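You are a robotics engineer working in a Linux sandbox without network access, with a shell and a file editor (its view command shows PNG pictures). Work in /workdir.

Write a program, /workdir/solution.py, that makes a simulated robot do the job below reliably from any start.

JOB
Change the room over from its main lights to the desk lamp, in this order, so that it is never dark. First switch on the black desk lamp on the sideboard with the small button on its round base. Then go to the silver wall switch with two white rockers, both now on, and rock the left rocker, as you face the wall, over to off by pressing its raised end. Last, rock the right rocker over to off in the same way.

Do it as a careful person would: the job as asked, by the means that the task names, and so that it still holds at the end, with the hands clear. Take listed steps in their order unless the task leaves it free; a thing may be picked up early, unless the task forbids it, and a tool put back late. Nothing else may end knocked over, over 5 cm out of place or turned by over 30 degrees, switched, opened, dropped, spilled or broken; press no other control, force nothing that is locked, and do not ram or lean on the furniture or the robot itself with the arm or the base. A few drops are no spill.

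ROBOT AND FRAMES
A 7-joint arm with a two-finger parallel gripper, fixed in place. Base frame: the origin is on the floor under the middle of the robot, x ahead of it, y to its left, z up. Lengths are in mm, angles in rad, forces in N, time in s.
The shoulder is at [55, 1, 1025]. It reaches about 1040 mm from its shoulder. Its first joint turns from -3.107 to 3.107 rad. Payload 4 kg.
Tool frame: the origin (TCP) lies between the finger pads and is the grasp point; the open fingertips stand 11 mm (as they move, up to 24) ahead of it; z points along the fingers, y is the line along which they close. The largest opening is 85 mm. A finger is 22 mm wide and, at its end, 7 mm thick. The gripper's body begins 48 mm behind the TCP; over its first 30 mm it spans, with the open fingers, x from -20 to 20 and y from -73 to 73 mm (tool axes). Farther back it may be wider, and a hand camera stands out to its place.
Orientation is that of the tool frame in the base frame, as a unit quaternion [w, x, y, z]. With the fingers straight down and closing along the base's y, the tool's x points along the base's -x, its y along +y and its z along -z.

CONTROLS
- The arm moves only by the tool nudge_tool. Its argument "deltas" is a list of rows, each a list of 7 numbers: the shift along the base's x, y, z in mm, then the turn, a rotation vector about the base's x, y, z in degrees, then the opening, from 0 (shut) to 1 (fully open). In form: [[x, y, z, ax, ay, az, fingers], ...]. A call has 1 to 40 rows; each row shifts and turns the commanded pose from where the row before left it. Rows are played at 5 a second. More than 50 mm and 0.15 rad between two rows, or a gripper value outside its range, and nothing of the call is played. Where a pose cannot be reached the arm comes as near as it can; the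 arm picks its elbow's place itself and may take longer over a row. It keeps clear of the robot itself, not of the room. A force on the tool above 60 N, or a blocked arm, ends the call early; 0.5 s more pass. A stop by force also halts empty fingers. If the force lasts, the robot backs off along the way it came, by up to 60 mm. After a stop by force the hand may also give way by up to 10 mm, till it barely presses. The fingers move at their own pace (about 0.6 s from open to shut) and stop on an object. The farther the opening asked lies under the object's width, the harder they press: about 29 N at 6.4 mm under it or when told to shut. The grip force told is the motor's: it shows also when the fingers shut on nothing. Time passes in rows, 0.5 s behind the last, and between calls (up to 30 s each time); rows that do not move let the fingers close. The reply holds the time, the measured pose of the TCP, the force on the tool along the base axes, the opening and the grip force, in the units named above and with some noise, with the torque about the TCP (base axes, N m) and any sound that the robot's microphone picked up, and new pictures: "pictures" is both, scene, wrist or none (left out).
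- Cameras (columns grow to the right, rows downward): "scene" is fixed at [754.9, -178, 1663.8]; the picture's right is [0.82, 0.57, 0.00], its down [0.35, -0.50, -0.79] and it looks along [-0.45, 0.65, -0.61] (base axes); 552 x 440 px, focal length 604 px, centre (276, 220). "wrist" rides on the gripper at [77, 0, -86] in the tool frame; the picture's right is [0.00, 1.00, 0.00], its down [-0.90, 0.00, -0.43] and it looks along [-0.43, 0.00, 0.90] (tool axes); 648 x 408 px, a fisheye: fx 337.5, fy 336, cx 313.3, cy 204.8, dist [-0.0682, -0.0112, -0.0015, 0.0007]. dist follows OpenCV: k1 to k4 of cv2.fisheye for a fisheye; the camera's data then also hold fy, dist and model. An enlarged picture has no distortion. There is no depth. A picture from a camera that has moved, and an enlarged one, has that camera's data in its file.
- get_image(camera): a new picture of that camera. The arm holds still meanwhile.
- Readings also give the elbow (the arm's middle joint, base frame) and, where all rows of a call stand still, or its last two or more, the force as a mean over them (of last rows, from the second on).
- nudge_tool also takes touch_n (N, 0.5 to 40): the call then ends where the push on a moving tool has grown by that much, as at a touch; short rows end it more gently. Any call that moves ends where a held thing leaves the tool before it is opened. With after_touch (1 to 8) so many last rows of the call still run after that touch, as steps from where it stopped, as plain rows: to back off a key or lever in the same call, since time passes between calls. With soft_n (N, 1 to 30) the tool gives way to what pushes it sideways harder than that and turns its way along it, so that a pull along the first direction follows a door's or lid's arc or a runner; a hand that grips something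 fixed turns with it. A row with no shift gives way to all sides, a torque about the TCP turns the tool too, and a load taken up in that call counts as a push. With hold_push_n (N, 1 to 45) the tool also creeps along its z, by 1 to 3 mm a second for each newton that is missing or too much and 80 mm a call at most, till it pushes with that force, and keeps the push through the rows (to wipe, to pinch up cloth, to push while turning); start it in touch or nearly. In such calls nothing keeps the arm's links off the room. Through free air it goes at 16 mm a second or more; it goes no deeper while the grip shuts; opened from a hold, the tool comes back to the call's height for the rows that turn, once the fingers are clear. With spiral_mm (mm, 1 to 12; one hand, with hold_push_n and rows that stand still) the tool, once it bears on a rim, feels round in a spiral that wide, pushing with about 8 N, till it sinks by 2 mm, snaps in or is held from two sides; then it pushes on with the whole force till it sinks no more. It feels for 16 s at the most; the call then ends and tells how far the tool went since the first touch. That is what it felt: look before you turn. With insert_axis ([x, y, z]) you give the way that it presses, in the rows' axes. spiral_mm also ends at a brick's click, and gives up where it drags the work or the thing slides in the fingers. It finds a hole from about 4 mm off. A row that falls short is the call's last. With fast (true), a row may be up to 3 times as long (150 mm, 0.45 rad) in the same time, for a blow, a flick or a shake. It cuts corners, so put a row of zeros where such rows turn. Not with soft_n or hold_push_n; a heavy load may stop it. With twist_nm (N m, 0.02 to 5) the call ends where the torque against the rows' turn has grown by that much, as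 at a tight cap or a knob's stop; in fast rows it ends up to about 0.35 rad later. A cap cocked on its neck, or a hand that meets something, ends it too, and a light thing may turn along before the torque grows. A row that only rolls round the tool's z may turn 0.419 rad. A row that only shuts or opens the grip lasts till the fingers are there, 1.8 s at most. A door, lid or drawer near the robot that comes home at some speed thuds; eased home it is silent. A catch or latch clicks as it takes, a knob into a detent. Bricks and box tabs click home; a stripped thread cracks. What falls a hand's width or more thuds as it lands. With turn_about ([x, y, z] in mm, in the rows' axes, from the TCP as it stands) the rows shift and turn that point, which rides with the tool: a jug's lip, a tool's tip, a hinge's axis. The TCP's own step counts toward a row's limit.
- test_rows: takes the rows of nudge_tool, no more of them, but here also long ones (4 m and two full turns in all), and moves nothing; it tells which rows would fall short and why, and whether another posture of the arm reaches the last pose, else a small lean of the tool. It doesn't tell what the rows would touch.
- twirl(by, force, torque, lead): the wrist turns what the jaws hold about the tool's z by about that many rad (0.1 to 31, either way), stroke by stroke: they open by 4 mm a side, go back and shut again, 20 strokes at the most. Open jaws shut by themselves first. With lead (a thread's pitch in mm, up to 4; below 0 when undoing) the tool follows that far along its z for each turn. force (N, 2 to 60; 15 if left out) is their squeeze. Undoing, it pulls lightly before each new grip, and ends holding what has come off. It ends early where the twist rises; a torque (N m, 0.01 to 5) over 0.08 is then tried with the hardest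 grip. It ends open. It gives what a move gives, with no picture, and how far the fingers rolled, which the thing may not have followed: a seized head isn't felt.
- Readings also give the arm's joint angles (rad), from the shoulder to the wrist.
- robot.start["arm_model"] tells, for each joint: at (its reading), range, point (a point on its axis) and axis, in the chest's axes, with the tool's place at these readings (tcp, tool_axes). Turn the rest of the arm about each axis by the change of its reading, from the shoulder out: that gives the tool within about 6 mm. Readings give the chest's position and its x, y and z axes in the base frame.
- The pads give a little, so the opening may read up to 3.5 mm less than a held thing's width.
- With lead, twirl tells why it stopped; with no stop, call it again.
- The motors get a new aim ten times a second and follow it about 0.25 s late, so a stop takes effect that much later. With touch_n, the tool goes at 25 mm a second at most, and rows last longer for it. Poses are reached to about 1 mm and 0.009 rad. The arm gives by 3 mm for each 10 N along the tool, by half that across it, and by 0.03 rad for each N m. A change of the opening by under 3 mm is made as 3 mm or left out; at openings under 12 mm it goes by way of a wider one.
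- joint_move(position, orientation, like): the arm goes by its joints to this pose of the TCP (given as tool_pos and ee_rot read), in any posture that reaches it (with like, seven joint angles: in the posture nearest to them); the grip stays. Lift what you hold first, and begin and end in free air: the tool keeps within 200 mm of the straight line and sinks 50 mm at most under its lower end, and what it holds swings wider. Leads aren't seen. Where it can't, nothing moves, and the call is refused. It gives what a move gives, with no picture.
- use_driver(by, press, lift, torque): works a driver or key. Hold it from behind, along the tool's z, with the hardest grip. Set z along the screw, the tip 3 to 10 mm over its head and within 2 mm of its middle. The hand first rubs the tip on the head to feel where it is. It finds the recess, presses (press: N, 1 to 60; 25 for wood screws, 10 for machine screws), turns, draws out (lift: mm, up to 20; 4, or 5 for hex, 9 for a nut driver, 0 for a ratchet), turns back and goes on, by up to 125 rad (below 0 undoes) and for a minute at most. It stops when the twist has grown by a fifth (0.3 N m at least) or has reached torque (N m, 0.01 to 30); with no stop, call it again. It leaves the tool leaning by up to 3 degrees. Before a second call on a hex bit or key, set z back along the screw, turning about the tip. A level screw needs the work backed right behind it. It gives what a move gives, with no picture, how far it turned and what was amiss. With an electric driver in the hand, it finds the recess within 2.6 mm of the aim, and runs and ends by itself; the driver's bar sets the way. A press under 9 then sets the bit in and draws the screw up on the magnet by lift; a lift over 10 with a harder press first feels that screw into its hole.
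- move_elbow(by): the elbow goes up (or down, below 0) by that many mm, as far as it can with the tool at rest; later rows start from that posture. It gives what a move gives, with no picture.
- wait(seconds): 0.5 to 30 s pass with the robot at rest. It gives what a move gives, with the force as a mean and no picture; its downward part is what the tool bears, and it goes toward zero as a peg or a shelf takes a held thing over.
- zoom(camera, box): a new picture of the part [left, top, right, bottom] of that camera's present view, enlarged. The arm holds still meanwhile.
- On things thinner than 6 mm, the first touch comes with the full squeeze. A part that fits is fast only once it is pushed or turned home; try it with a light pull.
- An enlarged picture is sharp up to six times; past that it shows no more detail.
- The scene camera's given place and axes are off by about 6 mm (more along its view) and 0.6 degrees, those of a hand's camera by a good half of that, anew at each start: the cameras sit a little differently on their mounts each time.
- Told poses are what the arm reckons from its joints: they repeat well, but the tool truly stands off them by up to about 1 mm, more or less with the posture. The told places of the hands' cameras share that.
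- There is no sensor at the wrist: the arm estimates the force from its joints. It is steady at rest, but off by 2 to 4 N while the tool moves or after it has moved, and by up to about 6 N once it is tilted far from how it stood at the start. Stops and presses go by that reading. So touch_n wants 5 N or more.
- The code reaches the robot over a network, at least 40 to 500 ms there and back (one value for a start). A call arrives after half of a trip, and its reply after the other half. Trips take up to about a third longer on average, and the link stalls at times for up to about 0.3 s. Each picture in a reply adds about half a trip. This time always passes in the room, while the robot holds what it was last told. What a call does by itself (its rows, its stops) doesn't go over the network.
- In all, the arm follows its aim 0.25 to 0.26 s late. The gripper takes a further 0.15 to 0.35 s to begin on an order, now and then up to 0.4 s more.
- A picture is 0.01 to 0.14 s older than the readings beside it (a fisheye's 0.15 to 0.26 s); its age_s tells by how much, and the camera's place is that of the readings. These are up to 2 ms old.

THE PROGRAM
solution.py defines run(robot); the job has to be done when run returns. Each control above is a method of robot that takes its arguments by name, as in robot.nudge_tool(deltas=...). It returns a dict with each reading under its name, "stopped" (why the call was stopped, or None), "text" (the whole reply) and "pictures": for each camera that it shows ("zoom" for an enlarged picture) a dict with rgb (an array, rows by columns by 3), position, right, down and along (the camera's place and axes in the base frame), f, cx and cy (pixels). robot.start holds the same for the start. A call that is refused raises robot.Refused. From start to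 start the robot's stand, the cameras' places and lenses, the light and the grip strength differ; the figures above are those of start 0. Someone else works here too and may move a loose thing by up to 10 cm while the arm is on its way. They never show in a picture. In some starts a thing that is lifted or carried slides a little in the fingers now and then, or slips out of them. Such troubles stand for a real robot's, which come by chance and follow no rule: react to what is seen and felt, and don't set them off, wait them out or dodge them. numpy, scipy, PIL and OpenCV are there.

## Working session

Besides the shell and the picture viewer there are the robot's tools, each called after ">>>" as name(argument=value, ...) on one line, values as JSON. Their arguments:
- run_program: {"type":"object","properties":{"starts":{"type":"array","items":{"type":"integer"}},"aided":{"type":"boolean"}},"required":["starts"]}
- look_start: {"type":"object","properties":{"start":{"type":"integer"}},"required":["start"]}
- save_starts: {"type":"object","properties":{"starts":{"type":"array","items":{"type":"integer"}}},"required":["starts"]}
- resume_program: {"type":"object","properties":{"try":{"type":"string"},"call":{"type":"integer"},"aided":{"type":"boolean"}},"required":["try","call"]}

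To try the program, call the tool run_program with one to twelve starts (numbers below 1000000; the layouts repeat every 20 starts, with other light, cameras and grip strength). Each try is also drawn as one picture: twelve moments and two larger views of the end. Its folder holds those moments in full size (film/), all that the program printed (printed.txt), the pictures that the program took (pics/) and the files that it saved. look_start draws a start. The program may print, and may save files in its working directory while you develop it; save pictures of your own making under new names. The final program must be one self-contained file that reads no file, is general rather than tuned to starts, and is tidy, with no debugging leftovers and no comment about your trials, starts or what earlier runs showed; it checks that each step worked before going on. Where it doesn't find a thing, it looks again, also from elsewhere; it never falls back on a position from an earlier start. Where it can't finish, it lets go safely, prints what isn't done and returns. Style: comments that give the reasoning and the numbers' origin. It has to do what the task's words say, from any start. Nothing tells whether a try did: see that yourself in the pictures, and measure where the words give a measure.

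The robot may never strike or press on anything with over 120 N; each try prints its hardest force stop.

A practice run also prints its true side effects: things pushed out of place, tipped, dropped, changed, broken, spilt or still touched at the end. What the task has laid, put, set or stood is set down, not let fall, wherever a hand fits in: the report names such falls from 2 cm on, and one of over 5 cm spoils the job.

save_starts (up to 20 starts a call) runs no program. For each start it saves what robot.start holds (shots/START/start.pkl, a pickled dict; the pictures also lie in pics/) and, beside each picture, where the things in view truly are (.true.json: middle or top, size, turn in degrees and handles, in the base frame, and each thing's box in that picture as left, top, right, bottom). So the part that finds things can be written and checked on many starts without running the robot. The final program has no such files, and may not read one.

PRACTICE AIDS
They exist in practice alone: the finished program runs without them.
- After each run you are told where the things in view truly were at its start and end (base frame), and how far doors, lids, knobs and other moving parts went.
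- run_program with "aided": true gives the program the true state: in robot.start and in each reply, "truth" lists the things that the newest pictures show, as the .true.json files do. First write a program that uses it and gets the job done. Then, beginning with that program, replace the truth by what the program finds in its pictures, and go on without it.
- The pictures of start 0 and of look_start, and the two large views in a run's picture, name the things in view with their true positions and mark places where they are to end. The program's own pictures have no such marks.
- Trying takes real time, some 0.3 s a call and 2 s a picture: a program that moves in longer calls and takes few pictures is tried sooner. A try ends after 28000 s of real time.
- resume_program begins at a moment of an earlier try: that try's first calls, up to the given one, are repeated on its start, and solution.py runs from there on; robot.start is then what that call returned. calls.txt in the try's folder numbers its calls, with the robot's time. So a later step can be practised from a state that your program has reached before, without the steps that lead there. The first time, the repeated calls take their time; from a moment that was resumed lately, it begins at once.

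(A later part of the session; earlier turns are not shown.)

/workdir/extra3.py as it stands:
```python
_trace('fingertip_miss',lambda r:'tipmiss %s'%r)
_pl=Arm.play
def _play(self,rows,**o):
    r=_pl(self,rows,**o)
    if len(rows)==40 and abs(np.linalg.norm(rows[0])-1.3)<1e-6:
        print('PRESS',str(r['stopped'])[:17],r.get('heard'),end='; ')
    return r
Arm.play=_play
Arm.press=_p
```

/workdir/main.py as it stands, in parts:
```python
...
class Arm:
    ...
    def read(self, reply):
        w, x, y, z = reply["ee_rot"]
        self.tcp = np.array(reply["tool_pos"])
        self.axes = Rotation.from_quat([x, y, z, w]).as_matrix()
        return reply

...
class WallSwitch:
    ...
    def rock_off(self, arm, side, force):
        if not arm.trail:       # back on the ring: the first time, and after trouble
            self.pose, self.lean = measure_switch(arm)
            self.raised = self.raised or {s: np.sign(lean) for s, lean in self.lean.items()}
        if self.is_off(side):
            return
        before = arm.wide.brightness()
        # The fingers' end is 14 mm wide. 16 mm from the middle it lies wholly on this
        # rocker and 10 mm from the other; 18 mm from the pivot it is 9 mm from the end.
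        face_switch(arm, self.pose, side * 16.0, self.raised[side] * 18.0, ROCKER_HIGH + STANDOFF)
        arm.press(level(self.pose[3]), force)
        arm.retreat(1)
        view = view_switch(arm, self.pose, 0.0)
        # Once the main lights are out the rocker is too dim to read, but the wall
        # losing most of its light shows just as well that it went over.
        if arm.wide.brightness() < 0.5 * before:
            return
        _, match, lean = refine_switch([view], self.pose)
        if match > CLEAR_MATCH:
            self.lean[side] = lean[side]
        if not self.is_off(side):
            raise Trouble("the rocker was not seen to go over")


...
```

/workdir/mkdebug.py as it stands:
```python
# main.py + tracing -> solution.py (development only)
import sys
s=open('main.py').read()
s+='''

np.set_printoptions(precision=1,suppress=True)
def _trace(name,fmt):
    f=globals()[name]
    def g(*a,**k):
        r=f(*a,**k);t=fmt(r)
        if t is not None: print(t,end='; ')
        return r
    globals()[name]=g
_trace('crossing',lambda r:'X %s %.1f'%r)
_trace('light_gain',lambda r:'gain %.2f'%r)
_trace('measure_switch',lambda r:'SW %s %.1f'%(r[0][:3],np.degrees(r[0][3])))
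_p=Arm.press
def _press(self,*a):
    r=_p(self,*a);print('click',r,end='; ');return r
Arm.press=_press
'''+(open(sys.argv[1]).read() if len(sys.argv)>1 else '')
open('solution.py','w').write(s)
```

>>> run_program(starts=[102,1200,2301,3402,4503,5604,6705,7806,8907,9008,11109,12210])

```text
start 102: the program ran to its end; ended at 120 s after 52 calls; force stops 0; side effects: none; picture: runs/011_start102/film.png
truly, at the start (base frame, mm): desk lamp switch middle [188.0, 631.0, 822.0], slid to -0.0 (shut 0.0, open 2.0); light switch rocker middle [686.0, 351.0, 1243.0], turned to 7.0 degrees (shut -7.0, open 7.0); second light switch rocker middle [705.0, 332.0, 1243.0], turned to 7.0 degrees (shut -7.0, open 7.0)
truly, at the end (base frame, mm): desk lamp switch middle [188.0, 631.0, 822.0], slid to -0.0 (shut 0.0, open 2.0); light switch rocker middle [686.0, 351.0, 1243.0], turned to -6.9 degrees (shut -7.0, open 7.0); second light switch rocker middle [705.0, 332.0, 1243.0], turned to -7.0 degrees (shut -7.0, open 7.0)
truly, parts that move: desk lamp switch slides from 0 (shut) to 2 (open) mm: -0 at the start, -0 to 1.7 on the way, -0 at the end; light switch rocker turns from -7 (shut) to 7 (open) degrees: 7 at the start, -7 to 7 on the way, -6.9 at the end; second light switch rocker turns from -7 (shut) to 7 (open) degrees: 7 at the start, -7 to 7 on the way, -7 at the end
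tipmiss [ 1.5 -0.9  1.1]; X [186.1 630.8 835.8] 0.4; PRESS stopped in row 33 click; gain 1.70; Done: switch on the desk lamp.
X [ 697.1  345.3 1249.8] 0.6; SW [ 697.5  345.6 1249.2] 45.2; PRESS stopped in row 27 click; Done: rock the left rocker to off.
PRESS stopped in row 26 click; Done: rock the right rocker to off.

start 1200: the program ran to its end; ended at 116 s after 51 calls; force stops 0; side effects: none; picture: runs/011_start1200/film.png
truly, at the start (base frame, mm): desk lamp switch middle [117.0, 631.0, 822.0], slid to -0.0 (shut 0.0, open 2.0); light switch rocker middle [615.0, 351.0, 1243.0], turned to 7.0 degrees (shut -7.0, open 7.0); second light switch rocker middle [634.0, 332.0, 1243.0], turned to 7.0 degrees (shut -7.0, open 7.0)
truly, at the end (base frame, mm): desk lamp switch middle [117.0, 631.0, 822.0], slid to -0.0 (shut 0.0, open 2.0); light switch rocker middle [615.0, 351.0, 1243.0], turned to -7.0 degrees (shut -7.0, open 7.0); second light switch rocker middle [634.0, 332.0, 1243.0], turned to -7.0 degrees (shut -7.0, open 7.0)
truly, parts that move: desk lamp switch slides from 0 (shut) to 2 (open) mm: -0 at the start, -0 to 1.6 on the way, -0 at the end; light switch rocker turns from -7 (shut) to 7 (open) degrees: 7 at the start, -7 to 7 on the way, -7 at the end; second light switch rocker turns from -7 (shut) to 7 (open) degrees: 7 at the start, -7 to 7 on the way, -7 at the end
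tipmiss [ 1.2 -1.1  0.5]; X [119.  631.4 823.9] 0.4; PRESS stopped in row 23 click; gain 1.72; Done: switch on the desk lamp.
X [ 630.4  347.3 1242.9] 0.0; SW [ 630.6  347.6 1242.7] 45.1; PRESS stopped in row 22 click; Done: rock the left rocker to off.
PRESS stopped in row 22 click; Done: rock the right rocker to off.

start 2301: the program ran to its end; ended at 121 s after 51 calls; force stops 0; side effects: none; picture: runs/011_start2301/film.png
truly, at the start (base frame, mm): desk lamp switch middle [188.0, 701.0, 822.0], slid to -0.0 (shut 0.0, open 2.0); light switch rocker middle [686.0, 422.0, 1243.0], turned to 7.0 degrees (shut -7.0, open 7.0); second light switch rocker middle [705.0, 403.0, 1243.0], turned to 7.0 degrees (shut -7.0, open 7.0)
truly, at the end (base frame, mm): desk lamp switch middle [188.0, 701.0, 822.0], slid to -0.0 (shut 0.0, open 2.0); light switch rocker middle [686.0, 422.0, 1243.0], turned to -7.0 degrees (shut -7.0, open 7.0); second light switch rocker middle [705.0, 403.0, 1243.0], turned to -7.0 degrees (shut -7.0, open 7.0)
truly, parts that move: desk lamp switch slides from 0 (shut) to 2 (open) mm: -0 at the start, -0 to 1.6 on the way, -0 at the end; light switch rocker turns from -7 (shut) to 7 (open) degrees: 7 at the start, -7 to 7 on the way, -7 at the end; second light switch rocker turns from -7 (shut) to 7 (open) degrees: 7 at the start, -7 to 7 on the way, -7 at the end
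tipmiss [0.4 2.1 2.1]; X [187.5 703.1 816.7] 0.4; PRESS stopped in row 18 click; gain 1.73; Done: switch on the desk lamp.
X [ 705.9  424.1 1237.2] 0.1; SW [ 705.9  424.1 1237. ] 45.7; PRESS stopped in row 16 click; Done: rock the left rocker to off.
PRESS stopped in row 15 click; Done: rock the right rocker to off.

start 3402: the program ran to its end; ended at 108 s after 51 calls; force stops 0; side effects: none; picture: runs/011_start3402/film.png
truly, at the start (base frame, mm): desk lamp switch middle [188.0, 631.0, 822.0], slid to -0.0 (shut 0.0, open 2.0); light switch rocker middle [686.0, 351.0, 1243.0], turned to 7.0 degrees (shut -7.0, open 7.0); second light switch rocker middle [705.0, 332.0, 1243.0], turned to 7.0 degrees (shut -7.0, open 7.0)
truly, at the end (base frame, mm): desk lamp switch middle [188.0, 631.0, 822.0], slid to -0.0 (shut 0.0, open 2.0); light switch rocker middle [686.0, 351.0, 1243.0], turned to -7.0 degrees (shut -7.0, open 7.0); second light switch rocker middle [705.0, 332.0, 1243.0], turned to -7.0 degrees (shut -7.0, open 7.0)
truly, parts that move: desk lamp switch slides from 0 (shut) to 2 (open) mm: -0 at the start, -0 to 1.6 on the way, -0 at the end; light switch rocker turns from -7 (shut) to 7 (open) degrees: 7 at the start, -7 to 7 on the way, -7 at the end; second light switch rocker turns from -7 (shut) to 7 (open) degrees: 7 at the start, -7 to 7 on the way, -7 at the end
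tipmiss [-2.8  5.4  1. ]; X [186.  630.3 830.6] 0.3; PRESS stopped in row 28 click; gain 1.67; Done: switch on the desk lamp.
X [ 697.5  344.7 1249.3] 0.3; SW [ 697.3  344.6 1249.5] 45.4; PRESS stopped in row 27 click; Done: rock the left rocker to off.
PRESS stopped in row 27 click; Done: rock the right rocker to off.

start 4503: the program ran to its end; ended at 114 s after 52 calls; force stops 0; side effects: none; picture: runs/011_start4503/film.png
truly, at the start (base frame, mm): desk lamp switch middle [152.0, 666.0, 822.0], slid to -0.0 (shut 0.0, open 2.0); light switch rocker middle [651.0, 387.0, 1243.0], turned to 7.0 degrees (shut -7.0, open 7.0); second light switch rocker middle [670.0, 368.0, 1243.0], turned to 7.0 degrees (shut -7.0, open 7.0)
truly, at the end (base frame, mm): desk lamp switch middle [152.0, 666.0, 822.0], slid to -0.0 (shut 0.0, open 2.0); light switch rocker middle [651.0, 387.0, 1243.0], turned to -7.0 degrees (shut -7.0, open 7.0); second light switch rocker middle [670.0, 368.0, 1243.0], turned to -7.0 degrees (shut -7.0, open 7.0)
truly, parts that move: desk lamp switch slides from 0 (shut) to 2 (open) mm: -0 at the start, -0 to 1.6 on the way, -0 at the end; light switch rocker turns from -7 (shut) to 7 (open) degrees: 7 at the start, -7 to 7 on the way, -7 at the end; second light switch rocker turns from -7 (shut) to 7 (open) degrees: 7 at the start, -7 to 7 on the way, -7 at the end
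tipmiss [ 3.3 -3.5  1. ]; X [154.7 667.9 826. ] 0.4; PRESS stopped in row 24 click; gain 1.71; Done: switch on the desk lamp.
X [ 665.   379.7 1246.4] 0.1; SW [ 665.2  380.1 1246.2] 45.2; PRESS stopped in row 25 click; Done: rock the left rocker to off.
PRESS stopped in row 25 click; Done: rock the right rocker to off.

start 5604: the program ran to its end; ended at 104 s after 51 calls; force stops 0; side effects: none; picture: runs/011_start5604/film.png
truly, at the start (base frame, mm): desk lamp switch middle [117.0, 631.0, 822.0], slid to -0.0 (shut 0.0, open 2.0); light switch rocker middle [615.0, 351.0, 1243.0], turned to 7.0 degrees (shut -7.0, open 7.0); second light switch rocker middle [634.0, 332.0, 1243.0], turned to 7.0 degrees (shut -7.0, open 7.0)
truly, at the end (base frame, mm): desk lamp switch middle [117.0, 631.0, 822.0], slid to -0.0 (shut 0.0, open 2.0); light switch rocker middle [615.0, 351.0, 1243.0], turned to -7.0 degrees (shut -7.0, open 7.0); second light switch rocker middle [634.0, 332.0, 1243.0], turned to -7.0 degrees (shut -7.0, open 7.0)
truly, parts that move: desk lamp switch slides from 0 (shut) to 2 (open) mm: -0 at the start, -0 to 1.7 on the way, -0 at the end; light switch rocker turns from -7 (shut) to 7 (open) degrees: 7 at the start, -7 to 7 on the way, -7 at the end; second light switch rocker turns from -7 (shut) to 7 (open) degrees: 7 at the start, -7 to 7 on the way, -7 at the end
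tipmiss [ 2.7 -2.8  0.8]; X [116.2 632.3 824. ] 0.6; PRESS stopped in row 23 click; gain 1.62; Done: switch on the desk lamp.
X [ 630.3  347.6 1243.6] 0.1; SW [ 630.4  347.8 1243.5] 45.5; PRESS stopped in row 22 click; Done: rock the left rocker to off.
PRESS stopped in row 22 click; Done: rock the right rocker to off.

start 6705: the program ran to its end; ended at 122 s after 51 calls; force stops 0; side effects: none; picture: runs/011_start6705/film.png
truly, at the start (base frame, mm): desk lamp switch middle [188.0, 701.0, 822.0], slid to -0.0 (shut 0.0, open 2.0); light switch rocker middle [686.0, 422.0, 1243.0], turned to 7.0 degrees (shut -7.0, open 7.0); second light switch rocker middle [705.0, 403.0, 1243.0], turned to 7.0 degrees (shut -7.0, open 7.0)
truly, at the end (base frame, mm): desk lamp switch middle [188.0, 701.0, 822.0], slid to -0.0 (shut 0.0, open 2.0); light switch rocker middle [686.0, 422.0, 1243.0], turned to -7.0 degrees (shut -7.0, open 7.0); second light switch rocker middle [705.0, 403.0, 1243.0], turned to -7.0 degrees (shut -7.0, open 7.0)
truly, parts that move: desk lamp switch slides from 0 (shut) to 2 (open) mm: -0 at the start, -0 to 1.7 on the way, -0 at the end; light switch rocker turns from -7 (shut) to 7 (open) degrees: 7 at the start, -7 to 7 on the way, -7 at the end; second light switch rocker turns from -7 (shut) to 7 (open) degrees: 7 at the start, -7 to 7 on the way, -7 at the end
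tipmiss [ 2.5 -0.2  2.8]; X [186.5 703.6 821.3] 0.4; PRESS stopped in row 21 click; gain 1.70; Done: switch on the desk lamp.
X [ 701.4  421.1 1242.1] 0.4; SW [ 701.3  421.1 1242. ] 45.7; PRESS stopped in row 20 click; Done: rock the left rocker to off.
PRESS stopped in row 20 click; Done: rock the right rocker to off.

start 7806: the program ran to its end; ended at 116 s after 51 calls; force stops 0; side effects: none; picture: runs/011_start7806/film.png
truly, at the start (base frame, mm): desk lamp switch middle [188.0, 631.0, 822.0], slid to -0.0 (shut 0.0, open 2.0); light switch rocker middle [686.0, 351.0, 1243.0], turned to 7.0 degrees (shut -7.0, open 7.0); second light switch rocker middle [705.0, 332.0, 1243.0], turned to 7.0 degrees (shut -7.0, open 7.0)
truly, at the end (base frame, mm): desk lamp switch middle [188.0, 631.0, 822.0], slid to -0.0 (shut 0.0, open 2.0); light switch rocker middle [686.0, 351.0, 1243.0], turned to -7.0 degrees (shut -7.0, open 7.0); second light switch rocker middle [705.0, 332.0, 1243.0], turned to -7.0 degrees (shut -7.0, open 7.0)
truly, parts that move: desk lamp switch slides from 0 (shut) to 2 (open) mm: -0 at the start, -0 to 1.6 on the way, -0 at the end; light switch rocker turns from -7 (shut) to 7 (open) degrees: 7 at the start, -7 to 7 on the way, -7 at the end; second light switch rocker turns from -7 (shut) to 7 (open) degrees: 7 at the start, -7 to 7 on the way, -7 at the end
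tipmiss [-2.2  2.4 -0.7]; X [187.1 633.3 814.4] 0.1; PRESS stopped in row 16 click; gain 1.68; Done: switch on the desk lamp.
X [ 706.1  352.3 1237.9] 0.3; SW [ 706.   352.2 1238. ] 45.2; PRESS stopped in row 17 click; Done: rock the left rocker to off.
PRESS stopped in row 16 click; Done: rock the right rocker to off.

start 8907: the program ran to its end; ended at 107 s after 52 calls; force stops 0; side effects: none; picture: runs/011_start8907/film.png
truly, at the start (base frame, mm): desk lamp switch middle [152.0, 666.0, 822.0], slid to -0.0 (shut 0.0, open 2.0); light switch rocker middle [651.0, 387.0, 1243.0], turned to 7.0 degrees (shut -7.0, open 7.0); second light switch rocker middle [670.0, 368.0, 1243.0], turned to 7.0 degrees (shut -7.0, open 7.0)
truly, at the end (base frame, mm): desk lamp switch middle [152.0, 666.0, 822.0], slid to -0.0 (shut 0.0, open 2.0); light switch rocker middle [651.0, 387.0, 1243.0], turned to -7.0 degrees (shut -7.0, open 7.0); second light switch rocker middle [670.0, 368.0, 1243.0], turned to -7.0 degrees (shut -7.0, open 7.0)
truly, parts that move: desk lamp switch slides from 0 (shut) to 2 (open) mm: -0 at the start, -0 to 1.8 on the way, -0 at the end; light switch rocker turns from -7 (shut) to 7 (open) degrees: 7 at the start, -7 to 7 on the way, -7 at the end; second light switch rocker turns from -7 (shut) to 7 (open) degrees: 7 at the start, -7 to 7 on the way, -7 at the end
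tipmiss [ 2.8 -1.7  1.9]; X [153.3 668.6 820.7] 0.2; PRESS stopped in row 21 click; gain 1.72; Done: switch on the desk lamp.
X [ 668.1  382.8 1242.2] 0.3; SW [ 668.3  382.9 1242. ] 44.6; PRESS stopped in row 22 click; Done: rock the left rocker to off.
PRESS stopped in row 21 click; Done: rock the right rocker to off.

start 9008: the program ran to its end; ended at 105 s after 51 calls; force stops 0; side effects: none; picture: runs/011_start9008/film.png
truly, at the start (base frame, mm): desk lamp switch middle [117.0, 631.0, 822.0], slid to -0.0 (shut 0.0, open 2.0); light switch rocker middle [615.0, 351.0, 1243.0], turned to 7.0 degrees (shut -7.0, open 7.0)
truly, at the end (base frame, mm): desk lamp switch middle [117.0, 631.0, 822.0], slid to -0.0 (shut 0.0, open 2.0); light switch rocker middle [615.0, 351.0, 1243.0], turned to -7.0 degrees (shut -7.0, open 7.0); second light switch rocker middle [634.0, 332.0, 1243.0], turned to -7.0 degrees (shut -7.0, open 7.0)
truly, parts that move: desk lamp switch slides from 0 (shut) to 2 (open) mm: -0 at the start, -0 to 1.7 on the way, -0 at the end; light switch rocker turns from -7 (shut) to 7 (open) degrees: 7 at the start, -7 to 7 on the way, -7 at the end; second light switch rocker turns from -7 (shut) to 7 (open) degrees: 7 at the start, -7 to 7 on the way, -7 at the end
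tipmiss [ 0.9 -1.1  0.2]; X [118.2 633.4 819.5] 0.6; PRESS stopped in row 20 click; gain 1.61; Done: switch on the desk lamp.
X [ 631.7  347.5 1241.8] 0.6; SW [ 631.8  347.8 1241.9] 45.4; PRESS stopped in row 21 click; Done: rock the left rocker to off.
PRESS stopped in row 22 click; Done: rock the right rocker to off.

start 11109: the program ran to its end; ended at 123 s after 52 calls; force stops 0; side effects: none; picture: runs/011_start11109/film.png
truly, at the start (base frame, mm): desk lamp switch middle [188.0, 701.0, 822.0], slid to -0.0 (shut 0.0, open 2.0); light switch rocker middle [686.0, 422.0, 1243.0], turned to 7.0 degrees (shut -7.0, open 7.0); second light switch rocker middle [705.0, 403.0, 1243.0], turned to 7.0 degrees (shut -7.0, open 7.0)
truly, at the end (base frame, mm): desk lamp switch middle [188.0, 701.0, 822.0], slid to -0.0 (shut 0.0, open 2.0); light switch rocker middle [686.0, 422.0, 1243.0], turned to -7.0 degrees (shut -7.0, open 7.0); second light switch rocker middle [705.0, 403.0, 1243.0], turned to -7.0 degrees (shut -7.0, open 7.0)
truly, parts that move: desk lamp switch slides from 0 (shut) to 2 (open) mm: -0 at the start, -0 to 1.6 on the way, -0 at the end; light switch rocker turns from -7 (shut) to 7 (open) degrees: 7 at the start, -7 to 7 on the way, -7 at the end; second light switch rocker turns from -7 (shut) to 7 (open) degrees: 7 at the start, -7 to 7 on the way, -7 at the end
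tipmiss [1.6 2.2 3.7]; X [187.7 703.6 833.5] 0.2; PRESS stopped in row 30 click; gain 1.70; Done: switch on the desk lamp.
X [ 697.5  413.4 1250. ] 0.6; SW [ 697.4  413.4 1249.7] 45.1; PRESS stopped in row 28 click; Done: rock the left rocker to off.
PRESS stopped in row 28 click; Done: rock the right rocker to off.

start 12210: the program ran to its end; ended at 111 s after 51 calls; force stops 0; side effects: none; picture: runs/011_start12210/film.png
truly, at the start (base frame, mm): desk lamp switch middle [188.0, 631.0, 822.0], slid to -0.0 (shut 0.0, open 2.0); light switch rocker middle [686.0, 351.0, 1243.0], turned to 7.0 degrees (shut -7.0, open 7.0); second light switch rocker middle [705.0, 332.0, 1243.0], turned to 7.0 degrees (shut -7.0, open 7.0)
truly, at the end (base frame, mm): desk lamp switch middle [188.0, 631.0, 822.0], slid to -0.0 (shut 0.0, open 2.0); light switch rocker middle [686.0, 351.0, 1243.0], turned to -7.0 degrees (shut -7.0, open 7.0); second light switch rocker middle [705.0, 332.0, 1243.0], turned to -7.0 degrees (shut -7.0, open 7.0)
truly, parts that move: desk lamp switch slides from 0 (shut) to 2 (open) mm: -0 at the start, -0 to 1.6 on the way, -0 at the end; light switch rocker turns from -7 (shut) to 7 (open) degrees: 7 at the start, -7 to 7 on the way, -7 at the end; second light switch rocker turns from -7 (shut) to 7 (open) degrees: 7 at the start, -7 to 7 on the way, -7 at the end
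tipmiss [ 1.5 -1.4  0.6]; X [186.8 631.8 824.5] 0.2; PRESS stopped in row 24 click; gain 1.69; Done: switch on the desk lamp.
X [ 701.2  348.1 1242.7] 0.4; SW [ 701.5  348.4 1242.2] 45.1; PRESS stopped in row 22 click; Done: rock the left rocker to off.
PRESS stopped in row 22 click; Done: rock the right rocker to off.
```

```bash
cd /workdir && cat extra3.py > extra4.py && cat >> extra4.py <<'EOF'
_fs=face_switch
def face_switch(arm,pose,right,up,out):
    if abs(abs(right)-16)<1e-6:
        up={-1:8.0,1:35.0}[int(np.sign(right))];print('aim',up,end='; ')
    return _fs(arm,pose,right,up,out)
EOF
python3 mkdebug.py extra4.py
```

```text
(no output)
```

>>> run_program(starts=[1200,12210])

```text
start 1200: the program ran to its end; ended at 116 s after 51 calls; force stops 0; side effects: none; picture: runs/012_start1200/film.png
truly, at the start (base frame, mm): desk lamp switch middle [117.0, 631.0, 822.0], slid to -0.0 (shut 0.0, open 2.0); light switch rocker middle [615.0, 351.0, 1243.0], turned to 7.0 degrees (shut -7.0, open 7.0); second light switch rocker middle [634.0, 332.0, 1243.0], turned to 7.0 degrees (shut -7.0, open 7.0)
truly, at the end (base frame, mm): desk lamp switch middle [117.0, 631.0, 822.0], slid to -0.0 (shut 0.0, open 2.0); light switch rocker middle [615.0, 351.0, 1243.0], turned to -7.0 degrees (shut -7.0, open 7.0); second light switch rocker middle [634.0, 332.0, 1243.0], turned to -7.0 degrees (shut -7.0, open 7.0)
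truly, parts that move: desk lamp switch slides from 0 (shut) to 2 (open) mm: -0 at the start, -0 to 1.6 on the way, -0 at the end; light switch rocker turns from -7 (shut) to 7 (open) degrees: 7 at the start, -7 to 7 on the way, -7 at the end; second light switch rocker turns from -7 (shut) to 7 (open) degrees: 7 at the start, -7 to 7 on the way, -7 at the end
tipmiss [ 1.2 -1.1  0.4]; X [118.8 631.5 824.1] 0.3; PRESS stopped in row 23 click; gain 1.63; Done: switch on the desk lamp.
X [ 630.4  347.2 1242.4] 0.1; SW [ 630.6  347.5 1242.4] 45.0; aim 8.0; PRESS stopped in row 21 click; Done: rock the left rocker to off.
aim 35.0; PRESS stopped in row 24 click; Done: rock the right rocker to off.

start 12210: the program ran to its end; ended at 113 s after 52 calls; force stops 0; side effects: none; picture: runs/012_start12210/film.png
truly, at the start (base frame, mm): desk lamp switch middle [188.0, 631.0, 822.0], slid to -0.0 (shut 0.0, open 2.0); light switch rocker middle [686.0, 351.0, 1243.0], turned to 7.0 degrees (shut -7.0, open 7.0); second light switch rocker middle [705.0, 332.0, 1243.0], turned to 7.0 degrees (shut -7.0, open 7.0)
truly, at the end (base frame, mm): desk lamp switch middle [188.0, 631.0, 822.0], slid to -0.0 (shut 0.0, open 2.0); light switch rocker middle [686.0, 351.0, 1243.0], turned to -7.0 degrees (shut -7.0, open 7.0); second light switch rocker middle [705.0, 332.0, 1243.0], turned to -7.0 degrees (shut -7.0, open 7.0)
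truly, parts that move: desk lamp switch slides from 0 (shut) to 2 (open) mm: -0 at the start, -0 to 1.5 on the way, -0 at the end; light switch rocker turns from -7 (shut) to 7 (open) degrees: 7 at the start, -7 to 7 on the way, -7 at the end; second light switch rocker turns from -7 (shut) to 7 (open) degrees: 7 at the start, -7 to 7 on the way, -7 at the end
tipmiss [ 1.5 -1.4  0.6]; X [186.8 631.4 825. ] 0.1; PRESS stopped in row 23 click; gain 1.70; Done: switch on the desk lamp.
X [ 701.9  349.2 1242.1] 0.7; SW [ 702.   349.1 1241.8] 45.1; aim 8.0; PRESS stopped in row 20 click; Done: rock the left rocker to off.
aim 35.0; PRESS stopped in row 23 click; Done: rock the right rocker to off.
```

```bash
cd /workdir && python3 - <<'EOF'
s=open('main.py').read()
def rep(a,b):
    global s
    assert s.count(a)==1,(s.count(a),a)
    s=s.replace(a,b)
rep("18 mm from the pivot it is 9 mm from the end.","20 mm from the pivot it is 7 mm from the end.")
rep("self.raised[side] * 18.0","self.raised[side] * 20.0")
open('main.py','w').write(s)
EOF
cp main.py solution.py && python3 -c "import solution" && grep -n -i -E "trial|start [0-9]|earlier|debug|open\(|truth|pickle" solution.py; grep -n "print(" solution.py; sed -n 1,56p solution.py; md5sum solution.py
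```

```text
498:    print("The fingertips could not be made out; going by the camera's told place.")
651:            print(f"Looking again: {trouble}.")
666:            print(f"Done: {steps.pop(0)[0]}.")
668:        print(f"Stopped: {trouble}. Not done: {'; '.join(name for name, _ in steps)}.")
"""Switch on the desk lamp, then rock the wall switch's left and right rocker to off.

The hand stays shut and works as one finger, with its camera on top. It searches
from a ring close round the shoulder, measures each control from nearby, presses
it by feel, and checks the result in a new picture. Units: mm, rad, N; base frame.
"""
import cv2
import numpy as np
from scipy import ndimage, optimize
from scipy.spatial.transform import Rotation

X, Y, UP = np.eye(3)

# The end of the shut fingers in the tool frame: 24 mm ahead of the TCP, 22 mm wide.
UPPER_EDGE = np.array([11.0, 0.0, 24.0])    # on the camera's side
LOWER_EDGE = np.array([-11.0, 0.0, 24.0])

# Sizes measured on the lamp.
BASE_RADIUS = 84.5
BUTTON_RADIUS = 8.0
BUTTON_OFFSET = 54.0    # from the base's axis
BUTTON_RISE = 10.0      # of the button's top over the base's outline

# Sizes measured on the wall switch, from the middle of the plate's face.
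PLATE_HALF = 41.8
ROCKER_INNER, ROCKER_OUTER = 1.0, 26.0      # sideways
ROCKER_HALF = 27.4                          # up and down
ROCKER_LOW, ROCKER_HIGH = 5.2, 11.3         # out of the plate: flat half, raised end
LEFT, RIGHT = -1, 1

# Search stances (height over the shoulder, tilt of the fingers under the level).
# The camera looks 25 degrees lower than the fingers point. A ring of 360 mm, a third
# of the reach, keeps the hand near the robot's own body while the room is unknown.
RING = 360.0
WALL_STANCES = [(280.0, np.radians(10)), (350.0, np.radians(0))]
TABLE_STANCES = [(175.0, np.radians(40)), (260.0, np.radians(30))]
# The robot's mast stands 200 mm from the shoulder at 125 degrees. Between these headings
# neither the wrist in front nor the elbow behind comes near it. The fisheye sees 50
# degrees to either side; a sweep goes from the middle of the range outward.
HEADINGS = np.radians([-20, 90])
SWEEP = np.radians([35, 70, 0, 90, -20])

# The force estimate wanders by up to 4 N in motion, and by 6 N once the tool tilts.
PRESS_N = (9.0, 12.0, 15.0)     # for the first, second and later presses
GUARD_N = 12.0                  # ends an approach that meets something
# The camera's error along its view does not show on the fingertips, so depth is left
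# to touch: a press begins 20 mm short of where the control is seen and may go 32 mm
# past it, which allows for 20 mm of error and 12 mm of stroke and give of the arm.
STANDOFF, PRESS_TRAVEL = 20.0, 52.0


class Trouble(Exception):
    """A step did not go as it should; the hand has to come back and look again."""


# ---------------------------------------------------------------- geometry
0fc3a8b89607c5fa636c28958272a701  solution.py
```

>>> run_program(starts=[20020,31121,42222,53323,64424,75525,86626,97727,108828,219929,330030,441131])

```text
start 20020: the program ran to its end; ended at 117 s after 51 calls; force stops 0; side effects: none; picture: runs/013_start20020/film.png
truly, at the start (base frame, mm): desk lamp switch middle [117.0, 631.0, 822.0], slid to -0.0 (shut 0.0, open 2.0); light switch rocker middle [615.0, 351.0, 1243.0], turned to 7.0 degrees (shut -7.0, open 7.0); second light switch rocker middle [634.0, 332.0, 1243.0], turned to 7.0 degrees (shut -7.0, open 7.0)
truly, at the end (base frame, mm): desk lamp switch middle [117.0, 631.0, 822.0], slid to -0.0 (shut 0.0, open 2.0); light switch rocker middle [615.0, 351.0, 1243.0], turned to -7.0 degrees (shut -7.0, open 7.0); second light switch rocker middle [634.0, 332.0, 1243.0], turned to -7.0 degrees (shut -7.0, open 7.0)
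truly, parts that move: desk lamp switch slides from 0 (shut) to 2 (open) mm: -0 at the start, -0 to 1.8 on the way, -0 at the end; light switch rocker turns from -7 (shut) to 7 (open) degrees: 7 at the start, -7 to 7 on the way, -7 at the end; second light switch rocker turns from -7 (shut) to 7 (open) degrees: 7 at the start, -7 to 7 on the way, -7 at the end
Done: switch on the desk lamp.
Done: rock the left rocker to off.
Done: rock the right rocker to off.

start 31121: the program ran to its end; ended at 112 s after 51 calls; force stops 0; side effects: none; picture: runs/013_start31121/film.png
truly, at the start (base frame, mm): desk lamp switch middle [188.0, 701.0, 822.0], slid to -0.0 (shut 0.0, open 2.0); light switch rocker middle [686.0, 422.0, 1243.0], turned to 7.0 degrees (shut -7.0, open 7.0); second light switch rocker middle [705.0, 403.0, 1243.0], turned to 7.0 degrees (shut -7.0, open 7.0)
truly, at the end (base frame, mm): desk lamp switch middle [188.0, 701.0, 822.0], slid to -0.0 (shut 0.0, open 2.0); light switch rocker middle [686.0, 422.0, 1243.0], turned to -7.0 degrees (shut -7.0, open 7.0); second light switch rocker middle [705.0, 403.0, 1243.0], turned to -7.0 degrees (shut -7.0, open 7.0)
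truly, parts that move: desk lamp switch slides from 0 (shut) to 2 (open) mm: -0 at the start, -0 to 1.5 on the way, -0 at the end; light switch rocker turns from -7 (shut) to 7 (open) degrees: 7 at the start, -7 to 7 on the way, -7 at the end; second light switch rocker turns from -7 (shut) to 7 (open) degrees: 7 at the start, -7 to 7 on the way, -7 at the end
Done: switch on the desk lamp.
Done: rock the left rocker to off.
Done: rock the right rocker to off.

start 42222: the program ran to its end; ended at 109 s after 52 calls; force stops 0; side effects: none; picture: runs/013_start42222/film.png
truly, at the start (base frame, mm): desk lamp switch middle [188.0, 631.0, 822.0], slid to -0.0 (shut 0.0, open 2.0); light switch rocker middle [686.0, 351.0, 1243.0], turned to 7.0 degrees (shut -7.0, open 7.0); second light switch rocker middle [705.0, 332.0, 1243.0], turned to 7.0 degrees (shut -7.0, open 7.0)
truly, at the end (base frame, mm): desk lamp switch middle [188.0, 631.0, 822.0], slid to -0.0 (shut 0.0, open 2.0); light switch rocker middle [686.0, 351.0, 1243.0], turned to -7.0 degrees (shut -7.0, open 7.0); second light switch rocker middle [705.0, 332.0, 1243.0], turned to -7.0 degrees (shut -7.0, open 7.0)
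truly, parts that move: desk lamp switch slides from 0 (shut) to 2 (open) mm: -0 at the start, -0 to 1.7 on the way, -0 at the end; light switch rocker turns from -7 (shut) to 7 (open) degrees: 7 at the start, -7 to 7 on the way, -7 at the end; second light switch rocker turns from -7 (shut) to 7 (open) degrees: 7 at the start, -7 to 7 on the way, -7 at the end
Done: switch on the desk lamp.
Done: rock the left rocker to off.
Done: rock the right rocker to off.

start 53323: the program ran to its end; ended at 119 s after 51 calls; force stops 0; side effects: none; picture: runs/013_start53323/film.png
truly, at the start (base frame, mm): desk lamp switch middle [152.0, 666.0, 822.0], slid to -0.0 (shut 0.0, open 2.0); light switch rocker middle [651.0, 387.0, 1243.0], turned to 7.0 degrees (shut -7.0, open 7.0); second light switch rocker middle [670.0, 368.0, 1243.0], turned to 7.0 degrees (shut -7.0, open 7.0)
truly, at the end (base frame, mm): desk lamp switch middle [152.0, 666.0, 822.0], slid to -0.0 (shut 0.0, open 2.0); light switch rocker middle [651.0, 387.0, 1243.0], turned to -7.0 degrees (shut -7.0, open 7.0); second light switch rocker middle [670.0, 368.0, 1243.0], turned to -7.0 degrees (shut -7.0, open 7.0)
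truly, parts that move: desk lamp switch slides from 0 (shut) to 2 (open) mm: -0 at the start, -0 to 1.6 on the way, -0 at the end; light switch rocker turns from -7 (shut) to 7 (open) degrees: 7 at the start, -7 to 7 on the way, -7 at the end; second light switch rocker turns from -7 (shut) to 7 (open) degrees: 7 at the start, -7 to 7 on the way, -7 at the end
Done: switch on the desk lamp.
Done: rock the left rocker to off.
Done: rock the right rocker to off.

start 64424: the program ran to its end; ended at 117 s after 52 calls; force stops 0; side effects: none; picture: runs/013_start64424/film.png
truly, at the start (base frame, mm): desk lamp switch middle [117.0, 631.0, 822.0], slid to -0.0 (shut 0.0, open 2.0); light switch rocker middle [615.0, 351.0, 1243.0], turned to 7.0 degrees (shut -7.0, open 7.0); second light switch rocker middle [634.0, 332.0, 1243.0], turned to 7.0 degrees (shut -7.0, open 7.0)
truly, at the end (base frame, mm): desk lamp switch middle [117.0, 631.0, 822.0], slid to -0.0 (shut 0.0, open 2.0); light switch rocker middle [615.0, 351.0, 1243.0], turned to -7.0 degrees (shut -7.0, open 7.0); second light switch rocker middle [634.0, 332.0, 1243.0], turned to -7.0 degrees (shut -7.0, open 7.0)
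truly, parts that move: desk lamp switch slides from 0 (shut) to 2 (open) mm: -0 at the start, -0 to 1.7 on the way, -0 at the end; light switch rocker turns from -7 (shut) to 7 (open) degrees: 7 at the start, -7 to 7 on the way, -7 at the end; second light switch rocker turns from -7 (shut) to 7 (open) degrees: 7 at the start, -7 to 7 on the way, -7 at the end
Done: switch on the desk lamp.
Done: rock the left rocker to off.
Done: rock the right rocker to off.

start 75525: the program ran to its end; ended at 121 s after 52 calls; force stops 0; side effects: none; picture: runs/013_start75525/film.png
truly, at the start (base frame, mm): desk lamp switch middle [188.0, 701.0, 822.0], slid to -0.0 (shut 0.0, open 2.0); light switch rocker middle [686.0, 422.0, 1243.0], turned to 7.0 degrees (shut -7.0, open 7.0); second light switch rocker middle [705.0, 403.0, 1243.0], turned to 7.0 degrees (shut -7.0, open 7.0)
truly, at the end (base frame, mm): desk lamp switch middle [188.0, 701.0, 822.0], slid to -0.0 (shut 0.0, open 2.0); light switch rocker middle [686.0, 422.0, 1243.0], turned to -7.0 degrees (shut -7.0, open 7.0); second light switch rocker middle [705.0, 403.0, 1243.0], turned to -7.0 degrees (shut -7.0, open 7.0)
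truly, parts that move: desk lamp switch slides from 0 (shut) to 2 (open) mm: -0 at the start, -0 to 1.6 on the way, -0 at the end; light switch rocker turns from -7 (shut) to 7 (open) degrees: 7 at the start, -7 to 7 on the way, -7 at the end; second light switch rocker turns from -7 (shut) to 7 (open) degrees: 7 at the start, -7 to 7 on the way, -7 at the end
Done: switch on the desk lamp.
Done: rock the left rocker to off.
Done: rock the right rocker to off.

start 86626: the program ran to its end; ended at 112 s after 51 calls; force stops 0; side effects: none; picture: runs/013_start86626/film.png
truly, at the start (base frame, mm): desk lamp switch middle [188.0, 631.0, 822.0], slid to -0.0 (shut 0.0, open 2.0); light switch rocker middle [686.0, 351.0, 1243.0], turned to 7.0 degrees (shut -7.0, open 7.0); second light switch rocker middle [705.0, 332.0, 1243.0], turned to 7.0 degrees (shut -7.0, open 7.0)
truly, at the end (base frame, mm): desk lamp switch middle [188.0, 631.0, 822.0], slid to -0.0 (shut 0.0, open 2.0); light switch rocker middle [686.0, 351.0, 1243.0], turned to -7.0 degrees (shut -7.0, open 7.0); second light switch rocker middle [705.0, 332.0, 1243.0], turned to -7.0 degrees (shut -7.0, open 7.0)
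truly, parts that move: desk lamp switch slides from 0 (shut) to 2 (open) mm: -0 at the start, -0 to 1.6 on the way, -0 at the end; light switch rocker turns from -7 (shut) to 7 (open) degrees: 7 at the start, -7 to 7 on the way, -7 at the end; second light switch rocker turns from -7 (shut) to 7 (open) degrees: 7 at the start, -7 to 7 on the way, -7 at the end
Done: switch on the desk lamp.
Done: rock the left rocker to off.
Done: rock the right rocker to off.

start 97727: the program ran to its end; ended at 115 s after 51 calls; force stops 0; side effects: none; picture: runs/013_start97727/film.png
truly, at the start (base frame, mm): desk lamp switch middle [152.0, 666.0, 822.0], slid to -0.0 (shut 0.0, open 2.0); light switch rocker middle [651.0, 387.0, 1243.0], turned to 7.0 degrees (shut -7.0, open 7.0); second light switch rocker middle [670.0, 368.0, 1243.0], turned to 7.0 degrees (shut -7.0, open 7.0)
truly, at the end (base frame, mm): desk lamp switch middle [152.0, 666.0, 822.0], slid to -0.0 (shut 0.0, open 2.0); light switch rocker middle [651.0, 387.0, 1243.0], turned to -7.0 degrees (shut -7.0, open 7.0); second light switch rocker middle [670.0, 368.0, 1243.0], turned to -7.0 degrees (shut -7.0, open 7.0)
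truly, parts that move: desk lamp switch slides from 0 (shut) to 2 (open) mm: -0 at the start, -0 to 1.6 on the way, -0 at the end; light switch rocker turns from -7 (shut) to 7 (open) degrees: 7 at the start, -7 to 7 on the way, -7 at the end; second light switch rocker turns from -7 (shut) to 7 (open) degrees: 7 at the start, -7 to 7 on the way, -7 at the end
Done: switch on the desk lamp.
Done: rock the left rocker to off.
Done: rock the right rocker to off.

start 108828: the program ran to its end; ended at 115 s after 51 calls; force stops 0; side effects: none; picture: runs/013_start108828/film.png
truly, at the start (base frame, mm): desk lamp switch middle [117.0, 631.0, 822.0], slid to -0.0 (shut 0.0, open 2.0); light switch rocker middle [615.0, 351.0, 1243.0], turned to 7.0 degrees (shut -7.0, open 7.0); second light switch rocker middle [634.0, 332.0, 1243.0], turned to 7.0 degrees (shut -7.0, open 7.0)
truly, at the end (base frame, mm): desk lamp switch middle [117.0, 631.0, 822.0], slid to -0.0 (shut 0.0, open 2.0); light switch rocker middle [615.0, 351.0, 1243.0], turned to -7.0 degrees (shut -7.0, open 7.0); second light switch rocker middle [634.0, 332.0, 1243.0], turned to -7.0 degrees (shut -7.0, open 7.0)
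truly, parts that move: desk lamp switch slides from 0 (shut) to 2 (open) mm: -0 at the start, -0 to 1.7 on the way, -0 at the end; light switch rocker turns from -7 (shut) to 7 (open) degrees: 7 at the start, -7 to 7 on the way, -7 at the end; second light switch rocker turns from -7 (shut) to 7 (open) degrees: 7 at the start, -7 to 7 on the way, -7 at the end
Done: switch on the desk lamp.
Done: rock the left rocker to off.
Done: rock the right rocker to off.

start 219929: the program ran to its end; ended at 123 s after 51 calls; force stops 0; side effects: none; picture: runs/013_start219929/film.png
truly, at the start (base frame, mm): desk lamp switch middle [188.0, 701.0, 822.0], slid to -0.0 (shut 0.0, open 2.0); light switch rocker middle [686.0, 422.0, 1243.0], turned to 7.0 degrees (shut -7.0, open 7.0); second light switch rocker middle [705.0, 403.0, 1243.0], turned to 7.0 degrees (shut -7.0, open 7.0)
truly, at the end (base frame, mm): desk lamp switch middle [188.0, 701.0, 822.0], slid to -0.0 (shut 0.0, open 2.0); light switch rocker middle [686.0, 422.0, 1243.0], turned to -7.0 degrees (shut -7.0, open 7.0); second light switch rocker middle [705.0, 403.0, 1243.0], turned to -7.0 degrees (shut -7.0, open 7.0)
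truly, parts that move: desk lamp switch slides from 0 (shut) to 2 (open) mm: -0 at the start, -0 to 1.4 on the way, -0 at the end; light switch rocker turns from -7 (shut) to 7 (open) degrees: 7 at the start, -7 to 7 on the way, -7 at the end; second light switch rocker turns from -7 (shut) to 7 (open) degrees: 7 at the start, -7 to 7 on the way, -7 at the end
Done: switch on the desk lamp.
Done: rock the left rocker to off.
Done: rock the right rocker to off.

start 330030: the program ran to its end; ended at 115 s after 52 calls; force stops 0; side effects: none; picture: runs/013_start330030/film.png
truly, at the start (base frame, mm): desk lamp switch middle [188.0, 631.0, 822.0], slid to -0.0 (shut 0.0, open 2.0); light switch rocker middle [686.0, 351.0, 1243.0], turned to 7.0 degrees (shut -7.0, open 7.0); second light switch rocker middle [705.0, 332.0, 1243.0], turned to 7.0 degrees (shut -7.0, open 7.0)
truly, at the end (base frame, mm): desk lamp switch middle [188.0, 631.0, 822.0], slid to -0.0 (shut 0.0, open 2.0); light switch rocker middle [686.0, 351.0, 1243.0], turned to -7.0 degrees (shut -7.0, open 7.0); second light switch rocker middle [705.0, 332.0, 1243.0], turned to -7.0 degrees (shut -7.0, open 7.0)
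truly, parts that move: desk lamp switch slides from 0 (shut) to 2 (open) mm: -0 at the start, -0 to 1.7 on the way, -0 at the end; light switch rocker turns from -7 (shut) to 7 (open) degrees: 7 at the start, -7 to 7 on the way, -7 at the end; second light switch rocker turns from -7 (shut) to 7 (open) degrees: 7 at the start, -7 to 7 on the way, -7 at the end
Done: switch on the desk lamp.
Done: rock the left rocker to off.
Done: rock the right rocker to off.

start 441131: the program ran to its end; ended at 111 s after 52 calls; force stops 0; side effects: none; picture: runs/013_start441131/film.png
truly, at the start (base frame, mm): desk lamp switch middle [152.0, 666.0, 822.0], slid to -0.0 (shut 0.0, open 2.0); light switch rocker middle [651.0, 387.0, 1243.0], turned to 7.0 degrees (shut -7.0, open 7.0); second light switch rocker middle [670.0, 368.0, 1243.0], turned to 7.0 degrees (shut -7.0, open 7.0)
truly, at the end (base frame, mm): desk lamp switch middle [152.0, 666.0, 822.0], slid to -0.0 (shut 0.0, open 2.0); light switch rocker middle [651.0, 387.0, 1243.0], turned to -7.0 degrees (shut -7.0, open 7.0); second light switch rocker middle [670.0, 368.0, 1243.0], turned to -7.0 degrees (shut -7.0, open 7.0)
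truly, parts that move: desk lamp switch slides from 0 (shut) to 2 (open) mm: -0 at the start, -0 to 1.6 on the way, -0 at the end; light switch rocker turns from -7 (shut) to 7 (open) degrees: 7 at the start, -7 to 7 on the way, -7 at the end; second light switch rocker turns from -7 (shut) to 7 (open) degrees: 7 at the start, -7 to 7 on the way, -7 at the end
Done: switch on the desk lamp.
Done: rock the left rocker to off.
Done: rock the right rocker to off.
```

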